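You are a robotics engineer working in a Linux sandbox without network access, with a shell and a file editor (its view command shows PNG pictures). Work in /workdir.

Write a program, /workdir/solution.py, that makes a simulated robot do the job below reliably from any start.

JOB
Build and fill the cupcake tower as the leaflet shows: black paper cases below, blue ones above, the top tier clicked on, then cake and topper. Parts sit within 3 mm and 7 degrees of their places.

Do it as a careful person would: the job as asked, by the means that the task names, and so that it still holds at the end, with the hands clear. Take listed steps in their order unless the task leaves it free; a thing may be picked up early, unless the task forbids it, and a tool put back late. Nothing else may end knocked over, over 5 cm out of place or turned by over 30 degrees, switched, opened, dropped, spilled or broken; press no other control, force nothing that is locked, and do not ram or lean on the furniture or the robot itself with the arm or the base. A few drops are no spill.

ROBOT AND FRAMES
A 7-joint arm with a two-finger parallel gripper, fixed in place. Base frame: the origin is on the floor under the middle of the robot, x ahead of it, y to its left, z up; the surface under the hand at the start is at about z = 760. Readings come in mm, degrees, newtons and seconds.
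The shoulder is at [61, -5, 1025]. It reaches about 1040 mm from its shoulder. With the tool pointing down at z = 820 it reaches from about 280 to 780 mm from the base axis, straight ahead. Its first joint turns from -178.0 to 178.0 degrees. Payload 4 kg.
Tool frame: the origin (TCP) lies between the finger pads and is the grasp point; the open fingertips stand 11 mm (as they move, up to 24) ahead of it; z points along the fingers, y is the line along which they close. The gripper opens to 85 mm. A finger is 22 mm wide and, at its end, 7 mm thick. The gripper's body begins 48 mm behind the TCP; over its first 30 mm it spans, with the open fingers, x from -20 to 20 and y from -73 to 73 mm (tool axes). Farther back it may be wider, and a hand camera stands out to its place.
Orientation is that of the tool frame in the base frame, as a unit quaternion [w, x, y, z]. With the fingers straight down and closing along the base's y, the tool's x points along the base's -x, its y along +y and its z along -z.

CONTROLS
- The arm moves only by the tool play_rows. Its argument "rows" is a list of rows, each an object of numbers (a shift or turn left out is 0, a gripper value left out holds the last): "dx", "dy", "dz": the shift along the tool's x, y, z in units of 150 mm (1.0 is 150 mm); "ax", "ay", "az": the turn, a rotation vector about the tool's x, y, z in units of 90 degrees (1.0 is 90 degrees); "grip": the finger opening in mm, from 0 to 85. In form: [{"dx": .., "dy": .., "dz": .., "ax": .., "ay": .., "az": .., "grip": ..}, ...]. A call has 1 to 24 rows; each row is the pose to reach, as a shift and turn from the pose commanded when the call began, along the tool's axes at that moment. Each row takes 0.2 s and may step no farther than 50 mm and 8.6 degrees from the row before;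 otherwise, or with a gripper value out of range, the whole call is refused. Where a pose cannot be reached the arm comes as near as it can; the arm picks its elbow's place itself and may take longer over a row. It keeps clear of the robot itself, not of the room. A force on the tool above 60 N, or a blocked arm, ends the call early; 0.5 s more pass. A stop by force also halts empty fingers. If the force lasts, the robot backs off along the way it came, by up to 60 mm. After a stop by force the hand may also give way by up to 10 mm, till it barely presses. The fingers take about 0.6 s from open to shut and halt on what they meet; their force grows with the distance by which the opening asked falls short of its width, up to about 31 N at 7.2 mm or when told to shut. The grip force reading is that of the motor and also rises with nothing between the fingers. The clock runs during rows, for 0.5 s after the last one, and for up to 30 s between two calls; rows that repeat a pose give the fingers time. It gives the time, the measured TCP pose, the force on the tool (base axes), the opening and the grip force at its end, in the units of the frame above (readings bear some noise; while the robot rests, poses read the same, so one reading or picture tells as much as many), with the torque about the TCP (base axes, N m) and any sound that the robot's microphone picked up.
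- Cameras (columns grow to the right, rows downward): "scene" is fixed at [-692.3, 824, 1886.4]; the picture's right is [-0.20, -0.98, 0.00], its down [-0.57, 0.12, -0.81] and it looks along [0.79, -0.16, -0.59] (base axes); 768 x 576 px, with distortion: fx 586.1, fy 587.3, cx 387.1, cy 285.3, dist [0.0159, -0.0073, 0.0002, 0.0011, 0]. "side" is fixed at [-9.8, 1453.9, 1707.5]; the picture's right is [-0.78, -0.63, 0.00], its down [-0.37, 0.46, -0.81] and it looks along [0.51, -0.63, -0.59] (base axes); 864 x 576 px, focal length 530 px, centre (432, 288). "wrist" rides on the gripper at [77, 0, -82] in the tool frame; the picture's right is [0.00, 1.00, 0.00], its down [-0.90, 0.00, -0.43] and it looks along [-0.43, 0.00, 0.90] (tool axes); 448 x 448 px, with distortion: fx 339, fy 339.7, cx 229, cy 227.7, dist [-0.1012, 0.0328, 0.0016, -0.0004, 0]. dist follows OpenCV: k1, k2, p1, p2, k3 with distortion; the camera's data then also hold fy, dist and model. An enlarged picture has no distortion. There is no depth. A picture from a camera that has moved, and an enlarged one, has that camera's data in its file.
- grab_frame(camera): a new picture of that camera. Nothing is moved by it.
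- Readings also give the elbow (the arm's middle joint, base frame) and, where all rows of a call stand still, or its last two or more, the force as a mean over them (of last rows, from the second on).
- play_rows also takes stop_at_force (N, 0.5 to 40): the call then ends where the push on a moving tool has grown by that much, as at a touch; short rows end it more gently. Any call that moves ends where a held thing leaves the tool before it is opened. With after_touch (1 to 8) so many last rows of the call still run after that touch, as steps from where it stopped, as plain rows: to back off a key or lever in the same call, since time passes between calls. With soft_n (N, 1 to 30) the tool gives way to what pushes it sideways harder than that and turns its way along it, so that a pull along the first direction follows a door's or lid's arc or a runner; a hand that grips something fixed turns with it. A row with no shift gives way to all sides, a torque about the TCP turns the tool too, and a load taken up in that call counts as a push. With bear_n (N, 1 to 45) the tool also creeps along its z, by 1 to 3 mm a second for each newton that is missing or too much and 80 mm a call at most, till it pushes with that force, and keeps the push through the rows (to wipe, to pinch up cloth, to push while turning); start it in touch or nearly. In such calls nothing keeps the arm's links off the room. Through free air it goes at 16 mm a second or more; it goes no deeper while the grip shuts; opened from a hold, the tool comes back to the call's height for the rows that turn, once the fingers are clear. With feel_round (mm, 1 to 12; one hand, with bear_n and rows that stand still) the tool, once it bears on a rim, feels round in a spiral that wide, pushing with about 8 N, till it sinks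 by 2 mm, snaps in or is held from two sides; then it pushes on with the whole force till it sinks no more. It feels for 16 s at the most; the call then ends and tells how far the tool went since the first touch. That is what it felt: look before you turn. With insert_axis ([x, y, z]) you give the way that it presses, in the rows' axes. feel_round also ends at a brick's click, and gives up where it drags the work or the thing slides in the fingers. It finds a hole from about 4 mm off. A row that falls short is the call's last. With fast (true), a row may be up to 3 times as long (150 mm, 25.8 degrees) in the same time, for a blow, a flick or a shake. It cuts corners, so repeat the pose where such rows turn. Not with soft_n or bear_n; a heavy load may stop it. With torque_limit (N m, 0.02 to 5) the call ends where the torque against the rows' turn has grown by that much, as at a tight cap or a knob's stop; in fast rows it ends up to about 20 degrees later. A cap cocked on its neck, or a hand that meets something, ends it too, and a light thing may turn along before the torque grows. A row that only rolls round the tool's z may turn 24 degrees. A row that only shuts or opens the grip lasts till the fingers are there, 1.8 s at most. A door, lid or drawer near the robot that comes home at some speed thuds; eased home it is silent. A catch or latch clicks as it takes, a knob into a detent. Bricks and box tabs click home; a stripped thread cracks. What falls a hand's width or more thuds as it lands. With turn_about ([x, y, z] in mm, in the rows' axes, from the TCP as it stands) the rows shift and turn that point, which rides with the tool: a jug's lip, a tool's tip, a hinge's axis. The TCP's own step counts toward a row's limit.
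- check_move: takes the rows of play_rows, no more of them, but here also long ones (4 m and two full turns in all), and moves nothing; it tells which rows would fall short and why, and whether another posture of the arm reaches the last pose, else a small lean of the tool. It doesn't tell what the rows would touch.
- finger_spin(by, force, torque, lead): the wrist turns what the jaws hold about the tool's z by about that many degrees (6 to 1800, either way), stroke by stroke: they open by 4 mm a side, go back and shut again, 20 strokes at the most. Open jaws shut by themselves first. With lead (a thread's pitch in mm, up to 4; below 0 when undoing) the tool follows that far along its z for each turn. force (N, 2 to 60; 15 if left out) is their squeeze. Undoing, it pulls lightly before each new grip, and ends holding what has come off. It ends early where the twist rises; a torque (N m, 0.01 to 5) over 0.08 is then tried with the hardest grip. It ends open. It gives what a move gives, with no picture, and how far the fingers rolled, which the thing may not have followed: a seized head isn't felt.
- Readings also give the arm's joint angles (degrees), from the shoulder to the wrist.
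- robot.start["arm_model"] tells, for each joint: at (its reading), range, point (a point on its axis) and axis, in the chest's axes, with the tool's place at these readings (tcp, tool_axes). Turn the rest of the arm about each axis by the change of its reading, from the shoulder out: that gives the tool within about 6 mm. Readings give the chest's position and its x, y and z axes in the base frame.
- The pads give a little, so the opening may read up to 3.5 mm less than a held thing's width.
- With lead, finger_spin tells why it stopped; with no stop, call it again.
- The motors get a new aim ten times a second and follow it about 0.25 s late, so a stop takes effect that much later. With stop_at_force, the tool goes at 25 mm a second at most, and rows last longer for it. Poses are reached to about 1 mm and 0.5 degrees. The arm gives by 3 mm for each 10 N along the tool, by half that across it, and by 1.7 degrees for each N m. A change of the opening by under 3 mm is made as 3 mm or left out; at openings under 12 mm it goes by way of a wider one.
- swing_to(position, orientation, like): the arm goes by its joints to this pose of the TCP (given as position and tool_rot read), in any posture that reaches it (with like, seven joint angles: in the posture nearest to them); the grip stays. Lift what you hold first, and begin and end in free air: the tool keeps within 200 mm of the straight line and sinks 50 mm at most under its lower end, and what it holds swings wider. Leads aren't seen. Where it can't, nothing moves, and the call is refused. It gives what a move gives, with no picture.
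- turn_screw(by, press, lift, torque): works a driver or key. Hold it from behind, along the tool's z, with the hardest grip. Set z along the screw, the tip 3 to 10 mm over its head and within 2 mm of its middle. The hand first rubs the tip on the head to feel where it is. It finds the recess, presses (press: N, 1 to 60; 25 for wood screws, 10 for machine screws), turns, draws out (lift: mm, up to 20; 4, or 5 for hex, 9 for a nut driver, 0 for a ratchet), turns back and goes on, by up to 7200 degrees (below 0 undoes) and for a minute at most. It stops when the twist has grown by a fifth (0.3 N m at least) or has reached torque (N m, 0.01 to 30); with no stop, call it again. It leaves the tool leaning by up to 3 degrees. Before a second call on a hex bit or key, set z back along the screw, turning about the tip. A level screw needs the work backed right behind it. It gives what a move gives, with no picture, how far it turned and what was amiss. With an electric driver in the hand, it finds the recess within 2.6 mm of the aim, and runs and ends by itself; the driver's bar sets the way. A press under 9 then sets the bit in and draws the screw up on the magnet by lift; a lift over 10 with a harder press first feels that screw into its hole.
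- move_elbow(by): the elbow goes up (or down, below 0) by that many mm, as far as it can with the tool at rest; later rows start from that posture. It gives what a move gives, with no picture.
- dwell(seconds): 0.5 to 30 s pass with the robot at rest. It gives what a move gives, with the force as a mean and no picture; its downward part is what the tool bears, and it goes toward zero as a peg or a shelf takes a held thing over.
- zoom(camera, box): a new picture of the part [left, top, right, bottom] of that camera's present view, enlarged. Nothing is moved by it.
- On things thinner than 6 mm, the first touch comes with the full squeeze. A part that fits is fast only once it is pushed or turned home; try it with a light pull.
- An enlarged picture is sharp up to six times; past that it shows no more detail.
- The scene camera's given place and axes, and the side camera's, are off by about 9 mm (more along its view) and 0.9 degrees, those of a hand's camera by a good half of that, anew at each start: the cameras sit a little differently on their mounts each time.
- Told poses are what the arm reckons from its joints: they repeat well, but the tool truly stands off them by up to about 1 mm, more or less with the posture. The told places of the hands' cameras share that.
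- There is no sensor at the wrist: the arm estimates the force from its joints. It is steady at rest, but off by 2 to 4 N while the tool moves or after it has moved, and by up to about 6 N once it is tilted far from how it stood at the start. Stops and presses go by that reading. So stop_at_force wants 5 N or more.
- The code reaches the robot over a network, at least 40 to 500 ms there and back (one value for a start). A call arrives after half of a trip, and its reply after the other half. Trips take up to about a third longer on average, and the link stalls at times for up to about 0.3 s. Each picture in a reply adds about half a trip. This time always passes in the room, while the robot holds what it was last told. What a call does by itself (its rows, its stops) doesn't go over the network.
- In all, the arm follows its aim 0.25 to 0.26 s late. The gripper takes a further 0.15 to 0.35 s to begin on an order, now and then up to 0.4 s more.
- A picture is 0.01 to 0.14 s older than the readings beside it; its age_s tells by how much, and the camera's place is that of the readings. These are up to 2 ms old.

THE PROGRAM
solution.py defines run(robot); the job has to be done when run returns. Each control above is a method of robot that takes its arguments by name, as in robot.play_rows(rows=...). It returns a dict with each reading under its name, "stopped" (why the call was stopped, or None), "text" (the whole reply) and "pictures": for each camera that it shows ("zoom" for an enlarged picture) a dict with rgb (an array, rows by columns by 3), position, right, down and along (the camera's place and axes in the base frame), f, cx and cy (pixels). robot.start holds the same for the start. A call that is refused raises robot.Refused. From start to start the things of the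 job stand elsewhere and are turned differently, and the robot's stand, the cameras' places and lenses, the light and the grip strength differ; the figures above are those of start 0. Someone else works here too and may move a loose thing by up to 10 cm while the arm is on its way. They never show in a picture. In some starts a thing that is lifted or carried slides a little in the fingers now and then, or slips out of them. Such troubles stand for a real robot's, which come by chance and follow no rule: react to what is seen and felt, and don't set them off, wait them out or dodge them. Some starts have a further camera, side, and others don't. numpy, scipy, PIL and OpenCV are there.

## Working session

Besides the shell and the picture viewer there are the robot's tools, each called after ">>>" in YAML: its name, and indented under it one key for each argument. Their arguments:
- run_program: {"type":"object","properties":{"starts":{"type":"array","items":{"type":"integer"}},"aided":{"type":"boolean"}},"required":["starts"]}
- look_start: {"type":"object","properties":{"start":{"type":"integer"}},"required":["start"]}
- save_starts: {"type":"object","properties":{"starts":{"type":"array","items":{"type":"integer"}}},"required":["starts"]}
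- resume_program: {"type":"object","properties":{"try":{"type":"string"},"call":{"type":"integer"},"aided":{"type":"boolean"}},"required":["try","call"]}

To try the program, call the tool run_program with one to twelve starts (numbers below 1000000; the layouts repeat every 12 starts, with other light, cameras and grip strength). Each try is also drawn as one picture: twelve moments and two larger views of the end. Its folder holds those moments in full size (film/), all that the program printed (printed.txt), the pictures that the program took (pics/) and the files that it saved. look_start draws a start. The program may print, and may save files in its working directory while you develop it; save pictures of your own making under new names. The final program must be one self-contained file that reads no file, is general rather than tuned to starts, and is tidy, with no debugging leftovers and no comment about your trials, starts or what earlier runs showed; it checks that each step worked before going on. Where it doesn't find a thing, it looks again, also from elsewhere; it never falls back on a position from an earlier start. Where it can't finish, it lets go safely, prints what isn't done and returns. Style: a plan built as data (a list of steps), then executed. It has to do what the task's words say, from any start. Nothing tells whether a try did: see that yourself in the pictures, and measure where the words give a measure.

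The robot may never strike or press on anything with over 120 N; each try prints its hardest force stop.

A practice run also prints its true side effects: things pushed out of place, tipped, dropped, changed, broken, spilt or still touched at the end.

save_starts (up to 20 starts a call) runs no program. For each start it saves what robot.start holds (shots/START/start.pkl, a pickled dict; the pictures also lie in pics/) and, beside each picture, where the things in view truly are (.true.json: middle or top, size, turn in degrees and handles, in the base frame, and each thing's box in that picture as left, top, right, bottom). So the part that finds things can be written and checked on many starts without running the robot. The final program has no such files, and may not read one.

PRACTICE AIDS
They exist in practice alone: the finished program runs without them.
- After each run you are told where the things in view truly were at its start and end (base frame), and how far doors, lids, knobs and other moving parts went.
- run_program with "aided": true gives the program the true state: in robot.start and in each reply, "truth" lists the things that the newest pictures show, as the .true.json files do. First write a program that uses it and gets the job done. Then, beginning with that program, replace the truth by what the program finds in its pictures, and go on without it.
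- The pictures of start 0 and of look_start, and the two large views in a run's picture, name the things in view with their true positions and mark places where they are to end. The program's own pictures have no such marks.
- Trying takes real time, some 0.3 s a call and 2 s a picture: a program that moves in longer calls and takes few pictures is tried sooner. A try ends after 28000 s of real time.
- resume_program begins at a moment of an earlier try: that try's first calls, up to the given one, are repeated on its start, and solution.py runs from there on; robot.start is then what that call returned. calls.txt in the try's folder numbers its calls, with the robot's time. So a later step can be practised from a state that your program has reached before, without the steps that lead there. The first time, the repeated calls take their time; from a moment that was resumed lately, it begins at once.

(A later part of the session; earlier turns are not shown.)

```bash
cd /workdir; cat src/d_view.py src/e_fit.py
```

```text
# ---------------------------------------------------------------- pictures

class View:
    """An enlarged (so undistorted) picture with its camera."""

    def __init__(self, picture, mount=np.eye(4), hidden=(), white=None, blur=4.0):
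        self.told = np.eye(4)
        axes = np.array([picture[k] for k in ("right", "down", "along")], float).T
        self.told[:3, :3], self.told[:3, 3] = Rotation.from_matrix(axes).as_matrix(), picture["position"]
        self.camera = self.told @ mount
        self.f, self.centre = picture["f"], np.array([picture["cx"], picture["cy"]]) - .5
        self.rgb = np.ascontiguousarray(picture["rgb"])
        self.white, self.blur = self.palest() if white is None else white, blur
        self.open = np.zeros(self.rgb.shape[:2], np.uint8)
        self.open[3:-3, 3:-3] = 1
        for corners in hidden:
            self.open[self.covered(corners)] = 0

    def covered(self, corners):
        """The pixels on which the convex body with these corners lies."""
        hull = cv2.convexHull(np.int32(np.clip(self.project(corners), -2e4, 2e4)))
        return cv2.fillConvexPoly(np.zeros(self.open.shape, np.uint8), hull, 1) > 0

    @property
    def eye(self):
        return self.camera[:3, 3]

    def project(self, points, camera=None):
        p = apply(inv(self.camera if camera is None else camera), points)
        return self.centre + self.f * p[..., :2] / np.maximum(p[..., 2:], 1.0)

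    def rays(self, pixels):
        d = (pixels - self.centre) / self.f
        return unit(np.concatenate([d, np.ones_like(d[..., :1])], -1)) @ self.camera[:3, :3].T

    def index(self, pixels):
        h, w = self.open.shape
        return np.clip(pixels[..., 1] + .5, 0, h - 1).astype(int), np.clip(pixels[..., 0] + .5, 0, w - 1).astype(int)

    def shows(self, pixels):
        return self.open[self.index(pixels)] > 0

    def colours(self, pixels):
        where = [pixels[..., 1], pixels[..., 0]]
        return np.stack([map_coordinates(self.rgb[..., k], where, np.float32, order=1, mode="nearest")
                         for k in range(3)], -1)

    def palest(self):
        """The colour cast, from the palest pixels that aren't burnt out."""
        rgb = self.rgb[::3, ::3].reshape(-1, 3)
        rgb = rgb[rgb.max(axis=1) < 250]
        white = rgb[rgb.min(axis=1) >= np.percentile(rgb.min(axis=1), 90)].mean(axis=0) + 1
        return white / white.max()

    @cached_property
    def likeness(self):
        """For each pixel and each colour of the shapes, how alike they are (0 to 255); also for cloth and wood."""
        r, g, b = np.moveaxis(cv2.GaussianBlur(self.rgb, (0, 0), .9) / self.white.astype(np.float32) + 12, -1, 0)
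        light = np.maximum(np.maximum(r, g), b)
        warm, green = (r - b) / light, (g - (r + b) / 2) / light

        def ramp(value, none, full):
            return np.clip((value - none) / (full - none), 0, 1)

        def near(mask):
            return ramp(cv2.GaussianBlur(mask, (0, 0), self.blur), 0, .12)

        like = {WHITE: ramp(warm, -.3, -.15) * ramp(warm, .33, .2) * ramp(light, 85, 125) * ramp(green, -.15, -.07),
                RED: ramp(green, -.04, -.13) * ramp(warm, .1, .3),
                SKY: ramp(warm, -.65, -.55) * ramp(warm, -.12, -.22) * ramp(green, -.04, -.01) * ramp(light, 80, 115),
                NAVY: ramp(light, 165, 115) * ramp(warm, .3, .15) * ramp(green, 0, -.04),
                BLACK: ramp(light, 135, 90) * ramp(warm, -.45, -.15),
                FLORAL: ramp(warm, -.72, -.58) * ramp(warm, .12, -.05) * ramp(light, 40, 65),
                TAN: ramp(warm, .17, .3) * ramp(green, -.13, -.06) * ramp(light, 65, 95),
                CLOTH: ramp(warm, -.45, -.6)}
        like[BACKGROUND] = np.maximum(like[CLOTH], like[TAN])
        like[UNKNOWN] = near(ramp(like[BACKGROUND], .5, .2))
        like[TRIM] = near(like[RED]) * near(ramp(light, 125, 85) * (1 - like[RED]) * (1 - like[CLOTH]))
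        return np.stack([np.uint8(255 * like.get(colour, 0 * light)) for colour in range(len(PAINT))], -1)


def share(views, points, colour):
    """How much the points look like the colour, as a mean over the views that show them."""
    total, count = np.zeros((2, *points.shape[:-1]))
    for view in views:
        index = view.index(view.project(points))
        total += view.open[index] * (view.likeness[(*index, colour)] / 255)
        count += view.open[index]
    return total / np.maximum(count, 1)


def trace(view, lathes, T, others, pixels):
    """What the model shows at the pixels: distance to the shape, and colour; UNKNOWN where others are in front."""
    rays = view.rays(pixels)
    depth, colour = cast(lathes, T, view.eye, rays)
    own = np.isfinite(depth)
    nearest = depth
    for other in others:
        d, c = cast(other.kind.lathes, other.pose, view.eye, rays)
        colour, own = np.where(d < nearest, c, colour), own & (d >= nearest)
        nearest = np.minimum(d, nearest)
    return nearest, np.where(view.shows(pixels), colour, UNKNOWN), own


def outline(view, lathes, T, others=(), spacing=2.0):
    """The edges that a shape at T should show: points on the shape, pixels, normals, colour steps."""
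    eye = apply(inv(T), view.eye)
    rows = [lathe.edges(eye, spacing) for lathe in lathes]
    points = np.vstack([lathe.points(e[:, 0], e[:, 1]) for lathe, e in zip(lathes, rows)])
    onward = np.vstack([lathe.points(e[:, 0] + .01 * (1 - e[:, 2]), e[:, 1] + .01 * e[:, 2])
                        for lathe, e in zip(lathes, rows)])
    pixels = view.project(apply(T, points))
    normals = unit(view.project(apply(T, onward)) - pixels)[:, ::-1] * [1, -1]
    distance = norm(apply(T, points) - view.eye)
    scale = (view.f / distance)[:, None]
    keep = view.shows(pixels) & (trace(view, lathes, T, others, pixels)[0] > distance - 1.5)
    for other in others:
        keep &= other.distance(apply(T, points)) > -2
    points, pixels, normals, scale = points[keep], pixels[keep], normals[keep], scale[keep]
    (a, far_a), (b, far_b) = ([trace(view, lathes, T, others, pixels + side * gap * scale * normals)[1]
                               for gap in (.06, .8)] for side in (1, -1))
    for side, colours in ((1, (a, far_a)), (-1, (b, far_b))):
        cloth = view.likeness[(*view.index(pixels + side * (spacing + 1) * scale * normals), CLOTH)] > 128
        for colour in colours:
            colour[cloth & (colour == BACKGROUND)] = CLOTH
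    near_step, far_step = PAINT[a] - PAINT[b], PAINT[far_a] - PAINT[far_b]
    step = (near_step + far_step) / 2
    good = (np.max([a, b, far_a, far_b], axis=0) < UNKNOWN) & (np.minimum(norm(near_step), norm(far_step)) > 70)
    good &= angle_between(near_step, far_step) < 42
    return points[good], pixels[good], normals[good], unit(step[good]), scale[good, 0]


def find_edges(view, pixels, normals, steps, scale, reach):
    """Searches across each expected edge; gives the offset (pixels) and the strength of the best step in colour."""
    half = max(reach * np.median(scale), 2.5)
    pitch = max(half / 16, .5)
    offsets = np.arange(-int(half / pitch) - 6, int(half / pitch) + 7) * pitch
    along = normals[:, ::-1] * [1, -1] * np.maximum(.5 * scale, 1)[:, None]
    lines = pixels[:, None] + offsets[:, None] * normals[:, None]
    most = 4 if steps[:, 3].any() else 1
    band = np.array([view.colours(lines + k * along[:, None]) for k in range(-most, most + 1)])
    profile = np.dstack([band[most - 1:most + 2].mean(axis=0), 2.5 * band[..., 0].std(axis=0)])
    profile[steps[:, 3] != 0, :, :3] = band[:, steps[:, 3] != 0].mean(axis=0)
    width = max(1.0, 1.5 * pitch) / pitch
    slope = gaussian_filter1d(np.einsum("nkc,nc->nk", profile, steps), width, order=1, mode="nearest") * width * 2.5
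    peaks = (slope >= np.roll(slope, 1, 1)) & (slope >= np.roll(slope, -1, 1)) & (np.abs(offsets) <= half)
    rated = np.where(peaks & view.shows(lines), np.minimum(slope, 90 + .2 * slope), 0) * np.exp(-(offsets / half) ** 2)
    best, n = np.clip(rated.argmax(axis=1), 1, len(offsets) - 2), np.arange(len(pixels))
    low, mid, high = slope[n, best - 1], slope[n, best], slope[n, best + 1]
    shift = np.clip(.5 * (high - low) / np.maximum(2 * mid - low - high, 1e-6), -1, 1)
    return offsets[best] + shift * pitch, np.where(rated[n, best] > 0, mid, 0)


def match_edges(view, kind, T, others, reach):
    """Points of the shape, the pixels at which they are found, the normals, pixels per mm, and which were found."""
    points, pixels, normals, steps, scale = outline(view, kind.lathes, T, others, max(1.5, reach * .6))
    offset, strength = find_edges(view, pixels, normals, steps, scale, reach) if len(points) else (scale, scale)
    return points, pixels + offset[:, None] * normals, normals, scale, strength > 16


def match_beads(view, kind, T):
    """The same for the beads; each counts as several edge points along both axes of the picture."""
    eye = apply(inv(T), view.eye)
    whole = view.shows(view.project(apply(T, around(kind.beads[:, None], 3, 3)))).all(axis=1)
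    beads = kind.beads[whole & (unit(eye - kind.beads)[:, 2] > .55)]
    pixels, scale = view.project(apply(T, beads)), view.f / norm(eye - beads)
    disc = around(np.zeros(3), 3.9, .3)[:, :2] * scale[:, None, None]
    for _ in range(5):
        red = view.likeness[(*view.index(pixels[:, None] + disc), RED)] / 255
        pixels = pixels + np.sum(disc * red[..., None], axis=1) / (red.sum(axis=1)[:, None] + 1)
    rows = np.repeat(np.arange(len(beads)), 8)
    return beads[rows], pixels[rows], np.eye(2)[np.arange(len(rows)) % 2], scale[rows], red.mean(axis=1)[rows] > .1


def bead_turn(views, kind, T, reach):
    """The turn about its axis with which a shape's beads show best, the shape being up to so far from T."""
    yaws, shifts = np.arange(0, 360, 5), around(np.zeros(3), min(reach, 6), 1.2)
    points = np.array([apply(T @ spin(yaw), kind.beads + shifts[:, None]) for yaw in yaws])
    scores = np.max(share(views, points, RED).mean(axis=2) - .02 * norm(shifts), axis=1)
    scores = gaussian_filter1d(scores, 1, mode="wrap")
    return yaws[scores.argmax()] * (scores.max() > scores[0] + .1)


def nudged(T, frame, change):
    """T shifted and turned by six numbers along the axes, and about the origin, of a frame."""
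    return frame @ pose(change[:3], change[3:6]) @ inv(frame) @ T


def fit(views, kind, T, frame, slack, reaches, others=(), mount=None):
    """Moves a shape until its edges meet those in the views.

    slack: how far each of the six numbers of the change is expected to go. With a mount, the camera's place
    on the hand is fitted too. Gives the pose, the share of the expected edges that were met, and the mount.
    """
    slack = np.r_[slack, [8, 8, 12, 1, 1, 1] if mount is not None else []]
    free, change, met = slack > 0, np.zeros(len(slack)), 0.0

    def spread(values):
        full = np.zeros(len(slack))
        full[free] = values * slack[free]
        return full

    def camera(view, change):
        return view.camera if mount is None else view.told @ mount @ pose(change[6:9], change[9:])

    for reach in reaches:
        matches = []
        if kind.beads is not None and 1 < reach < 6:
            T = T @ spin(bead_turn(views, kind, nudged(T, frame, change), reach))
        for view in views:
            view.camera = camera(view, change)
            matches.append((view, *match_edges(view, kind, nudged(T, frame, change), others, reach)))
            if kind.beads is not None and reach < 6:
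                matches.append((view, *match_beads(view, kind, nudged(T, frame, change))))
        if sum(m[-1].sum() for m in matches) < 8:
            return nudged(T, frame, change), 0.0, mount
        seen = np.concatenate([m[-1] for m in matches])

        def misses(values):
            change = spread(values)
            S = nudged(T, frame, change)
            return np.concatenate([np.sum((view.project(apply(S, points), camera(view, change)) - found) * normals, 1) / scale
                                   for view, points, found, normals, scale, _ in matches])

        values, noise = change[free] / slack[free], max(reach / 4, .2)
        for _ in range(5):
            miss = misses(values)
            J = np.stack([(misses(values + 1e-3 * e) - miss) * 1e3 for e in np.eye(len(values))], 1)
            weight = seen / (1 + (miss / noise) ** 2) / (3 * noise) ** 2
            values = values - np.linalg.solve(J.T * weight @ J + np.eye(len(values)), J.T * weight @ miss + values)
        change = spread(values)
        tolerance = np.concatenate([.45 + .6 / m[4] for m in matches])
        met = np.mean(seen & (np.abs(misses(values)) < tolerance))
    if mount is not None:
        for view in views:
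            view.camera = camera(view, change)
        mount = mount @ pose(change[6:9], change[9:])
    return nudged(T, frame, change), met, mount
```

```bash
cd /workdir; cat src/f_find.py src/g_arm.py
```

```text
# ---------------------------------------------------------------- finding the parts

def rate(views, kind, stance, places, ring=True, samples=17):
    """How well a part fits the colours of the views, from 0 to 1, with its middle over each of the places.

    stance: its pose with the middle over the origin. ring: the table should show all round it.
    """
    hits, counts = np.zeros((2, len(places), len(PAINT)))
    middles = places + apply(stance, Z * kind.height / 2)
    steps = np.linspace(-1, 1, samples) * (kind.size + 6)
    square = np.stack(np.meshgrid(steps, steps), -1).reshape(-1, 2)
    for view in views:
        pixels = view.project(middles)
        depth = apply(inv(view.camera), middles)[:, 2]
        shown = np.flatnonzero(view.shows(pixels) & (depth > 60) & (view.f * kind.size / depth > 22))
        tiles = np.floor(pixels[shown] / (.2 * view.f)) @ [1, 1000]
        for tile in np.unique(tiles):
            group = shown[tiles == tile]
            model = group[norm(pixels[group] - pixels[group].mean(axis=0)).argmin()]
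            offsets = square * view.f / depth[model] * norm(middles[model] - view.eye) / depth[model]
            colour = cast(kind.lathes, pose(places[model]) @ stance, view.eye, view.rays(pixels[model] + offsets))[1]
            near = cv2.dilate(np.uint8(colour != BACKGROUND).reshape(samples, -1), np.ones((1 + 2 * ring,) * 2)).ravel() > 0
            used = near & (colour != UNKNOWN) & (colour != SHADE)
            index = view.index(pixels[group, None] + offsets[used])
            sort = np.eye(len(PAINT))[colour[used]]
            counts[group] += view.open[index] @ sort
            hits[group] += view.open[index] * (view.likeness[(*index, colour[used])] / 255) @ sort
    weight = counts / (counts + 4 + .06 * counts.sum(axis=1, keepdims=True))
    score = np.exp(np.sum(weight * np.log(.02 + hits / np.maximum(counts, 1)), 1) / np.maximum(weight.sum(axis=1), 1e-6))
    return score * (counts.sum(axis=1) > 25)


def stances(kind, upright):
    """The ways in which a part may rest with its middle over the origin."""
    if upright:
        return [spin(yaw) for yaw in kind.yaws]
    ways = [spin(yaw) @ pose(Z * height, Y * tilt) @ spin(roll)
            for tilt, height, roll in kind.rests for yaw in range(0, 360, 20 if tilt > 45 else 45)]
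    return [pose(apply(way, Z * kind.height / 2) * [-1, -1, 0]) @ way for way in ways]


def guesses(views, kind, places, upright, most):
    """The likeliest poses of a part over the places."""
    ways = stances(kind, upright)
    if ways:
        places = places[share(views, places + apply(ways[0], Z * kind.height * (.7 if upright else .5)), UNKNOWN) > .6]
    if not ways or not len(places):
        return []
    scores = np.array([rate(views, kind, way, places) for way in ways])
    best, found = scores.max(axis=0), []
    while len(found) < most and best.max() > .42:
        i = best.argmax()
        found.append(pose(places[i]) @ ways[scores[:, i].argmax()])
        best[norm(places - places[i]) < .8 * kind.size] = 0
    return found


def refine(views, kind, T, others, slack=(6, 6, 5, 6, 6, 10), reaches=(9, 5, 2.5, 1.2)):
    """A part's pose, fitted to the nearest views, and how sure that is, from 0 to 1."""
    middle = apply(T, Z * kind.height / 2)
    if len(views) > 2:
        views = sorted((view for view in views if view.shows(view.project(middle))), key=lambda view: norm(view.eye - middle))[:4]
    others = [other for other in others if norm(other.middle - middle) < other.kind.size + kind.size + 40]
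    return fit(views, kind, T, placed(T, middle), np.array(slack) * [1, 1, 1, 1, 1, kind.shows_turn], reaches, others)[:2]


def overlap(a, b):
    return min(a.distance(b.hull()).min(), b.distance(a.hull()).min()) < -6 or norm(a.middle - b.middle) < 20


def find(views, kinds, places, known):
    """Looks for parts of these kinds: first for those that clearly stand upright, then for the others."""
    found, maybe = [], []
    for upright, needed in ((True, .62), (False, .35)):
        missing = Counter(kinds) - Counter(thing.kind for thing in found)
        for thing in known + found:
            places = places[thing.distance(places + Z * 15) > 5]
        for kind, count in missing.items():
            for T in guesses(views, kind, places, upright, count + 5):
                T, met = refine(views, kind, T, known + found)
                alike = rate(views, kind, T, np.zeros((1, 3)))[0]
                maybe.append((met * alike ** 2, met * (alike > .55), Thing(kind, T)))
        for _, met, thing in sorted(maybe, key=lambda entry: -entry[0]):
            if met > needed and missing[thing.kind] and not any(overlap(thing, other) for other in known + found):
                found.append(thing)
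                missing[thing.kind] -= 1
    return found


def peg_scores(views, T, yaws):
    """How strongly the edges of a square peg that stands at T show, for each turn of it."""
    half, top = PEG_SIDE / 2, PEG_HEIGHT
    s = np.linspace(-.8, .8, 9)[:, None]
    # each edge: its middle, half its length, and the normals of the two faces that meet there
    edges = [((half - 1.5, 0, top), Y * (half - 1.5), Z, X + Z), ((half, 0, top - 1.5), Y * half, X + Z, X),
             ((half, 0, 0), Y * half, X, X), ((half, half, top / 2 - .8), Z * (top / 2 - .8), X, Y)]
    scores = np.zeros(len(yaws))
    for view in views:
        scale = view.f / norm(view.eye - T[:3, 3])
        grey = np.log(cv2.GaussianBlur(view.rgb.mean(axis=2), (0, 0), max(.15 * scale, .7)) + 20)
        for i, yaw in enumerate(yaws):
            for side in range(4):
                S = T @ spin(yaw + 90 * side)
                eye = apply(inv(S), view.eye)
                for middle, run, *faces in edges:
                    line = view.project(apply(S, middle + s * run))
                    if max(unit(eye - middle) @ face for face in faces) > .05 and view.shows(line).all():
                        normal = unit(line[-1] - line[0])[::-1] * [1, -1]
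                        band = line[:, None] + np.linspace(-.75, .75, 7)[:, None] * scale * normal
                        profile = map_coordinates(grey, [band[..., 1], band[..., 0]], order=1)
                        step = np.abs(np.median(profile[:, 2:] - profile[:, :-2], axis=0)).max()
                        scores[i] += np.sqrt(step) * norm(line[-1] - line[0]) / scale
    return scores


def leaflet_foot(views, centre):
    """The table's frame, from the straight edge between cloth and paper behind the bottom tier; and how clear that is."""
    def step(along, normal, at):
        points = at + along
        return share(views, points - 4 * normal, CLOTH) * share(views, points + 4 * normal, WHITE)

    angles, distances = bearing(centre) + np.arange(-80, 80), np.arange(110, 300, 2.0)
    normals = heading(angles)[:, None, None]
    scores = step(np.cross(normals, Z) * np.arange(-130, 131, 10)[:, None], normals,
                  centre + normals * distances[:, None, None]).mean(axis=2)
    i, j = np.unravel_index(gaussian_filter1d(scores, 1).argmax(), scores.shape)
    table = pose(centre + heading(angles[i]) * distances[j], Z * (angles[i] - 90))
    aside = np.arange(-360, 361, 4.0)
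    paper = step(aside[:, None] * table[:3, 0], table[:3, 1], table[:3, 3]) - .3
    middle = aside[np.convolve(paper, np.ones(int(LEAFLET_WIDTH / 4)), "same").argmax()]
    return table @ pose(X * middle), scores[i, j]


# ---------------------------------------------------------------- the hand, and room for it

DOWN = pose(turn=Y * 180)
LENS = np.array([[0, -.903, -.43, 77], [1, 0, 0, 0], [0, -.43, .903, -82], [0, 0, 0, 1]])
WIDE = 85.0


def tip_reach(opening):
    """How far the fingertips stand ahead of the TCP."""
    return np.sqrt(57.15 ** 2 - (opening / 2 - 5.6) ** 2) - 33.0


def finger_corners(opening):
    """Corner points of the two fingers in the tool frame."""
    tip = tip_reach(opening)
    return [np.array([(x * half, side * (opening / 2 + y), tip + z) for x in (-1, 1)
                      for half, y, z in ((12, -1, 1), (12, 8.5, 1), (13, 17, -38), (13, -1, -42))]) for side in (-1, 1)]


def hand_balls(opening):
    """Balls (x, y, z, radius) that fill the fingers, the gripper, its camera and the wrist."""
    tip, half = tip_reach(opening), opening / 2
    finger = [(x, half + 4, tip - back, 4.3) for x in (-7.5, 0, 7.5) for back in (3.5, 11)]
    finger += [(x, half + 6, tip - back, 6.5) for x in (-5.5, 5.5) for back in (20, 31)]
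    finger += [(0, half + 12, tip - 48, 16), (0, half + 13, tip - 68, 19), (0, half + 8, -80, 20), (0, 18, -72, 22),
               (62, 28, -140, 26)]
    body = [(0, 0, -108, 42), (86, 0, -98, 23), (60, 0, -118, 18), (-44, 0, -108, 29)]
    body += [(0, 0, -z, 48) for z in (150, 195, 240, 280, 315)]
    return np.array(body + [(x, side * y, z, r) for x, y, z, r in finger for side in (-1, 1)])


BOARD = 9.0                                         # thickness of the boards
LEAFLET_WIDTH, LEAFLET_HEIGHT, LEAFLET_LEAN = 420.0, 297.0, 28.0
BACKDROP = [(300, -40, 100), (0, 120, 260), (0, 300, 700)]      # decorations: from this far aside and back, this high
CRUISE = 90.0                                       # no loose part stands this high
GRID = 5.0
STRIP = np.stack(np.meshgrid(np.arange(-680, 680, GRID), np.arange(-380, 0, GRID), 0, indexing="ij"), -1)[:, :, 0]


@dataclass
class Room:
    """What is known to stand about. The table's frame lies at the leaflet's foot: x to the right, y away."""
    level: float = 760.0
    table: np.ndarray = None
    cloth: np.ndarray = None        # over the strip before the leaflet: how far the bare cloth reaches all round
    things: list = field(default_factory=list)

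    def clearance(self, poses, balls, ignore=()):
        """The least distance between the balls and anything else, for each pose of the tool."""
        poses = np.asarray(poses)
        p = np.einsum("nij,bj->nbi", poses[:, :3, :3], balls[:, :3]) + poses[:, None, :3, 3]
        gap = p[..., 2] - self.level
        if self.table is not None:
            x, y, z = np.moveaxis(apply(inv(self.table), p), -1, 0)
            lean = np.radians(LEAFLET_LEAN)
            gap = np.minimum(gap, outside(z * np.sin(lean) - y * np.cos(lean), np.abs(x) - LEAFLET_WIDTH / 2,
                                          z - LEAFLET_HEIGHT * np.cos(lean)))
            for aside, back, height in BACKDROP:
                gap = np.minimum(gap, outside(aside - np.abs(x), back - y, z - height))
            if self.cloth is not None:
                cells = (np.stack([x, y]) - STRIP[0, 0, :2, None, None]) / GRID
                gap = np.minimum(gap, outside(map_coordinates(self.cloth, cells, order=1), z - BOARD))
        for thing in self.things:
            if thing not in ignore:
                gap = np.minimum(gap, thing.distance(p))
        return (gap - balls[:, 3]).min(axis=1)


def lean_and_yaw(T):
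    """Splits a tool orientation into a yaw of the upright tool, and a lean about a level axis."""
    upright = aligned(T, -Z)
    return turn_of(T @ inv(upright)), bearing(-upright[:3, 0])


def tool(at, yaw, lean=(0, 0, 0)):
    """The tool pointing down with its camera looking toward the yaw, then leant."""
    return placed(pose(turn=lean) @ spin(yaw) @ DOWN, at)


def between(A, B, whole_turns=0, step=20.0):
    """Poses from A (left out) to B; turning and shifting go together."""
    (lean_a, yaw_a), (lean_b, yaw_b) = lean_and_yaw(A), lean_and_yaw(B)
    turn, shift = wrap(yaw_b - yaw_a) + 360 * whole_turns, B[:3, 3] - A[:3, 3]
    count = int(np.ceil(max(norm(shift) / step, (1.2 * abs(turn) + norm(lean_b - lean_a)) / 7.5, 1e-6)))
    return [tool(A[:3, 3] + shift * s, yaw_a + turn * s, lean_a + (lean_b - lean_a) * s)
            for s in np.arange(1, count + 1) / count]


class Trouble(Exception):
    """A step has gone wrong; the scene has to be looked at again."""


class Arm:
    """Moves the tool, and knows what it can reach."""

    def __init__(self, robot, room):
        self.robot, self.room, self.load = robot, room, None
        model = robot.start["arm_model"]
        joints = np.array(model["point"])
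        self.shoulder = np.array(robot.start["chest position"]) + [*joints[0, :2], joints[1, 2]]
        self.upper, self.fore = norm(joints[3] - joints[1]), norm(joints[5] - joints[3])
        self.hand = norm(np.array(model["tcp"]) - joints[5])
        self.read(robot.start)

    def read(self, reply, command=None):
        """Takes in a reply. Each move lands a little beside the commanded pose, so that one is tracked as well."""
        w, x, y, z = reply["tool_rot"]
        self.reply, self.opening = reply, min(reply["opening"], WIDE)
        self.pose = self.command = pose(reply["position"], Rotation.from_quat([x, y, z, w]).as_rotvec(degrees=True))
        if command is not None:
            miss = inv(command) @ self.pose
            if norm(miss[:3, 3]) < 1.7 and norm(turn_of(miss)) < .8:
                self.command = command @ pose(.3 * miss[:3, 3], .3 * turn_of(miss))

    def posture(self, poses):
        """With the elbow up: the wrist's distance from the shoulder, and the last three joints' angles."""
        poses = np.asarray(poses)
        wrist = poses[:, :3, 3] - self.hand * poses[:, :3, 2] - self.shoulder
        span = norm(wrist)
        corner = np.arccos(np.clip((self.fore ** 2 + span ** 2 - self.upper ** 2) / (2 * self.fore * span), -1, 1))
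        forearm = Rotation.from_euler("ZY", np.c_[np.arctan2(wrist[:, 1], wrist[:, 0]), np.arccos(wrist[:, 2] / span) + corner])
        R = forearm.inv().as_matrix() @ poses[:, :3, :3]
        return (span, -np.degrees(np.arctan2(R[:, 1, 2], R[:, 0, 2])), np.degrees(np.arccos(np.clip(R[:, 2, 2], -1, 1))),
                -np.degrees(np.arctan2(-R[:, 2, 1], R[:, 2, 0])))

    def ease(self, poses, angles=None):
        """How far each pose is from the arm's limits (mm or degrees); below 0 it is out of reach."""
        span, twist, bend, roll = angles or self.posture(poses)
        return np.min([self.upper + self.fore - 3 - span, (span - 275) / 3, 150 - np.abs(twist), bend - 18, 114 - bend,
                       162 - np.abs(roll)], axis=0)

    def can_follow(self, poses):
        span, twist, bend, roll = self.posture([self.pose, *poses])
        roll = np.unwrap(roll, period=360)
        roll -= 360 * np.round((roll[0] - self.reply["joint angles"][6]) / 360)
        ease = self.ease(None, (span, np.unwrap(twist, period=360), bend, roll))
        return ease.min() >= min(ease[0] - 3, -1.5)

    def carried(self):
        """The held part, if any, where it is now."""
        return [Thing(self.load.kind, self.pose @ self.load.pose)] if self.load else []

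    def balls(self, opening=None):
        balls = hand_balls(self.opening if opening is None else opening)
        return balls if self.load is None else np.vstack([balls, np.pad(self.load.hull(), ((0, 0), (0, 1)))])

    def within_reach(self, T):
        """T, drawn in toward the shoulder as far as that is needed."""
        wrist = T[:3, 3] - self.hand * T[:3, 2] - self.shoulder
        most = np.sqrt(max((self.upper + self.fore - 12) ** 2 - wrist[2] ** 2, 1))
        return placed(T, T[:3, 3] - unit(wrist * [1, 1, 0]) * max(norm(wrist[:2]) - most, 0))

    def route(self, goal):
        """The lowest clear way to the goal that passes over all loose things, as legs of poses; None if there is none."""
        start, balls = self.command, self.balls()
        margin = min(14, *(self.room.clearance([start, goal], balls) - 1))
        safe = [T[2, 3] + max(self.room.level + CRUISE - np.min(apply(T, balls[:, :3])[:, 2] - balls[:, 3]), 0)
                for T in (start, goal)]
        direct = norm(start[:2, 3] - goal[:2, 3]) < 30 or safe == [start[2, 3], goal[2, 3]]
        for height in [None] * int(direct) + list(max(safe) + np.arange(0, 330, 25)):
            over = [] if height is None else [self.within_reach(raised(T, height - T[2, 3])) for T in (start, goal)]
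            for upright, turns in itertools.product((False, True)[:1 + len(over) // 2], (0, 1, -1)):
                stops = [start, *over[:1], *(self.within_reach(aligned(T, -Z)) for T in over if upright), *over[1:], goal]
                legs = [between(A, B, turns * (i == len(stops) // 2 - 1), 20 if self.load else 32)
                        for i, (A, B) in enumerate(zip(stops, stops[1:]))]
                poses = [T for leg in legs for T in leg]
                if self.can_follow(poses) and self.room.clearance(poses, balls).min() >= margin:
                    return [leg for leg, A, B in zip(legs, stops, stops[1:]) if len(leg) > 1 or np.abs(A - B).max() > .01]
        return None

    def play(self, poses, grip=None, **options):
        """Plays the poses; gives why that was stopped, or None."""
        for part in (poses[i:i + 22] for i in range(0, len(poses), 22)):
            steps = inv(self.command) @ np.array(part)
            rows = [dict(zip(("dx", "dy", "dz", "ax", "ay", "az"), np.r_[step[:3, 3] / 150, turn_of(step) / 90].tolist()),
                         **({} if grip is None else {"grip": float(grip)})) for step in steps]
            reply = self.robot.play_rows(rows=rows, **options)
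            free = not reply["stopped"] and "bear_n" not in options
            self.read(reply, part[-1] if free else None)
            if reply["stopped"] or free and norm(self.pose[:3, 3] - part[-1][:3, 3]) > 12:
                return reply["stopped"] or "it fell short"
        return None

    def slide(self, goal, step=12.0, **options):
        """A straight move."""
        return self.play(between(self.command, goal, step=step), **options)

    def feel(self, goal, force):
        """A straight move that ends at a touch. The force reading wavers, so it takes two stops in one place."""
        for _ in range(4):
            start = self.pose
            if not self.slide(goal, stop_at_force=force) or norm(self.pose[:3, 3] - goal[:3, 3]) < 2.5:
                return True
            if norm(self.pose[:3, 3] - start[:3, 3]) < 1.5:
                break
        return False

    def travel(self, goal):
        legs = self.route(goal)
        if legs is None:
            raise Trouble("there is no clear way for the arm")
        for leg in legs:
            if abs(self.reply["joint angles"][2]) > 35 and len(leg) > 5:
                self.read(self.robot.move_elbow(by=200))
            stopped = self.play(leg)
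            if stopped:
                raise Trouble("the arm was stopped on its way: " + stopped)

    def grip(self, opening):
        self.play([self.command] * 4, min(opening, WIDE))
```

```bash
cd /workdir; cat src/h_eyes.py
```

```text
# ---------------------------------------------------------------- looking

class Eyes:
    """Takes pictures, and keeps the room's things where the pictures show them."""

    def __init__(self, robot, arm, room):
        self.robot, self.arm, self.room = robot, arm, room
        self.mount, self.white = np.eye(4), None
        self.wrist = robot.start["pictures"]["wrist"]

    def picture(self, camera, box):
        return self.robot.zoom(camera=camera, box=[int(edge) for edge in box])["pictures"]["zoom"]

    def view(self, thing=None, margin=12.0):
        """What the hand's camera sees, enlarged round the thing."""
        size = np.array(self.wrist["rgb"].shape[1::-1])
        box, blur = (0, 0, *size), 4.0
        if thing is not None:
            p = apply(inv(self.arm.pose @ LENS @ self.mount), thing.middle)
            half = int(np.clip(self.wrist["f"] * (thing.kind.size + margin) / p[2], 40, size.min() / 2))
            centre = np.clip([self.wrist["cx"], self.wrist["cy"]] + self.wrist["f"] * p[:2] / p[2], half, size - half)
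            box, blur = (*(centre - half), *(centre + half)), 2.3 * size[0] / (thing.kind.size + margin)
        fingers = [apply(self.arm.pose, corners) for corners in finger_corners(self.arm.opening)]
        return View(self.picture("wrist", box), self.mount, fingers, self.white, blur)

    def aim(self, target, turn, slant, distance):
        """Brings the camera to look at the target, so far off the vertical, and turned from looking away from the robot."""
        yaw = bearing(target - self.arm.shoulder) + turn
        upright = tool((0, 0, 0), yaw, heading(yaw - 90) * (slant - angle_between(LENS[:3, 2], Z)))
        camera = upright @ LENS
        for farther in (0, 60, 120):
            goal = self.arm.within_reach(placed(upright, target - (distance + farther) * camera[:3, 2] - camera[:3, 3]))
            if self.room.clearance([goal], self.arm.balls())[0] > 20 and self.arm.route(goal) is not None:
                self.arm.travel(goal)
                return True
        return False

    def views_from(self, stations, thing=None):
        return [self.view(thing) for station in stations if self.aim(*station)]

    def places_to_try(self):
        """Where the fixed cameras show something like the bottom tier; then all round."""
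        level = Z * self.room.level
        places = around(level + self.arm.shoulder * [1, 1, 0], 900, 10)
        places = places[(norm(places - level) > 250) & (places[:, 0] > -200)]
        for camera, picture in self.robot.start["pictures"].items():
            if camera != "wrist":
                views = [View(self.picture(camera, (0, 0, *picture["rgb"].shape[1::-1])))]
                yield from (T[:3, 3] for T in guesses(views, BOTTOM, places, True, 2))
        yield from (level + 600 * heading(angle) for angle in (45, 15, -15, -45, 75, -75))

    def find_table(self):
        """Finds the bottom tier and the leaflet; the tier also tells how the camera sits on the hand."""
        for place in self.places_to_try():
            for _ in range(2):
                first = self.views_from([(place + Z * 28, -70, 25, 420)])
                for T in guesses(first, BOTTOM, around(place, 220, 8), True, 1):
                    self.white, place = first[0].white, T[:3, 3]
                    if refine(first, BOTTOM, T, [], (15, 15, 15, 1, 1, 8), (14, 8, 4, 2))[1] > .4:
                        tier = self.calibrate(T)
                        if tier is not None:
                            return tier
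        raise Trouble("the bottom tier is not to be seen")

    def calibrate(self, T):
        target = T[:3, 3] + Z * 28
        views = self.views_from([(target, *station) for station in (
            (-90, 40, 340), (-90, 25, 210), (-140, 5, 330), (180, 0, 330), (160, 25, 210), (140, 15, 330), (90, 35, 340), (60, 25, 210))])
        T, met, mount = fit(views, BOTTOM, T, T, [15, 15, 10, 0, 0, 8], (18, 10, 5, 2.5, 1.2), mount=self.mount)
        table, clear = leaflet_foot(views, T[:3, 3])
        if len(views) < 4 or met < .6 or clear < .4:
            return None
        self.mount, self.room.level, self.room.table = mount, T[2, 3], table
        T = T @ spin(60 * peg_scores(views, T @ pose(Z * 36), (0, 60, 120)).argmax())
        return Thing(BOTTOM, T @ spin(180 * (T[:3, 1] @ table[:3, 1] < 0)), seated=True)

    def survey(self, kinds):
        """Looks over the table for loose parts of these kinds, from more sides while some are missing."""
        room, views = self.room, []
        room.things = [thing for thing in room.things if thing.seated]
        tiers = [thing for thing in room.things if thing.kind in (BOTTOM, MIDDLE)]
        places = np.vstack([apply(room.table, STRIP.reshape(-1, 3) + Z * z) for z in (0, BOARD)] +
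                           [around(apply(tier.pose, Z * (top - 2)), radius, GRID) for tier in tiers
                            for radius, _, top in tier.kind.solids[:1]])
        targets = [apply(room.table, [x, -170, 20]) for x in (-440, -160, 160, 440)]
        for turn, slant in ((50, 33), (105, 20)):
            views += self.views_from([(target, turn, slant, 400) for target in targets] +
                                     [(target, -turn, slant, 400) for target in targets[::-1]])
            for view, tier in itertools.product(views, tiers):
                view.likeness[view.covered(tier.hull()), BACKGROUND] = 255
            found = find(views, kinds, places, room.things)
            if len(found) == len(kinds):
                break
        room.things += found
        self.map_cloth(views)

    def map_cloth(self, views):
        points = apply(self.room.table, STRIP + Z * BOARD / 2)
        for view in views:
            for thing in self.room.things:
                view.open[view.covered(thing.hull(3))] = 0
        unseen = ~np.any([view.shows(view.project(points)) for view in views], axis=0)
        nearest = tuple(distance_transform_edt(unseen, return_distances=False, return_indices=True))
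        self.room.cloth = GRID * (distance_transform_edt(np.pad(share(views, points, CLOTH)[nearest] > .5, 1))[1:-1, 1:-1] - .5)

    def measure(self, thing, views, slack, reaches=(6, 3, 1.5, 1)):
        """Fits a thing anew; tells whether it was there. A seated one is partly hidden, so only its edges count."""
        others = [other for other in self.room.things + self.arm.carried() if other is not thing]
        T, met = refine(views, thing.kind, thing.pose, others, slack, reaches)
        seen = met > .55 and (thing.seated or rate(views, thing.kind, T, np.zeros((1, 3)), False, 41)[0] > .45)
        DEBUG('measure', thing.kind.name, T, thing.pose, met, rate(views, thing.kind, T, np.zeros((1, 3)), False, 41)[0])
        if seen:
            thing.pose = T
        return seen

    def inspect(self, thing, views=()):
        """Measures a thing from two sides, taking the views that are lacking; tells whether it was there."""
        others = [other for other in self.room.things if other is not thing]

        def worth(turn):
            toward = heading(bearing(thing.middle - self.arm.shoulder) + turn)
            sight = thing.middle + np.arange(30, 200, 10)[:, None] * unit(Z - toward)
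            across = [abs(np.cross(toward, heading(bearing(thing.middle - view.eye)))[2]) for view in views]
            return min([20] + [other.distance(sight).min() for other in others]) + 12 * sum(across)

        views, turns = list(views), [-45, 45, -70, 70, -95, 95, -125, 125]
        while turns and len(views) < 2:
            turn = max(turns, key=worth)
            turns.remove(turn)
            views += self.views_from([(thing.middle, turn, 45 if abs(turn) < 100 else 30, 240 + thing.kind.size)], thing)
        return (self.measure(thing, views, (3, 3, 3, 4, 4, 4), (5, 2.5, 1.2, 1)) or
                self.measure(thing, views, (6, 6, 8, 8, 8, 10), (13, 8, 4, 2, 1)))

    def measure_load(self, squash):
        """Sees how the held part, which may be squashed, sits in the fingers; gives the view, or None if it isn't there."""
        arm = self.arm
        held = arm.carried()[0]
        views = [self.view(held, 18)]
        pads = arm.pose @ pose(Z * 5)
        squashing = arm.pose @ np.diag([1, squash, 1, 1]) @ inv(arm.pose)
        others = [other for other in self.room.things if norm(other.middle - held.middle) < 220]

        def attempt(swing, slack, reaches):
            start = squashing @ nudged(held.pose, pads, [0, 0, 0, 0, swing, 0])
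            T, met, _ = fit(views, held.kind, start, pads, slack, reaches, others)
            DEBUG('load %d' % swing, held.kind.name, inv(arm.pose) @ mended(inv(squashing) @ T), arm.load.pose, met, 0)
            return met, mended(inv(squashing) @ T)

        met, T = attempt(0, [.8, .4, 2.5, .7, 2.5, 1.5], (4, 2, 1, 1))
        for swing in (0, 20, -20, 40, -40, 60, -60):
            if met < (.7 if swing else .9):
                slid = attempt(swing, [4, .5, 8, 1, 10, 4], (13, 8, 4, 2, 1))
                met, T = slid if slid[0] > met + .08 else (met, T)
        if met < .5:
            return None
        arm.load.pose = inv(arm.pose) @ T
        return views
```

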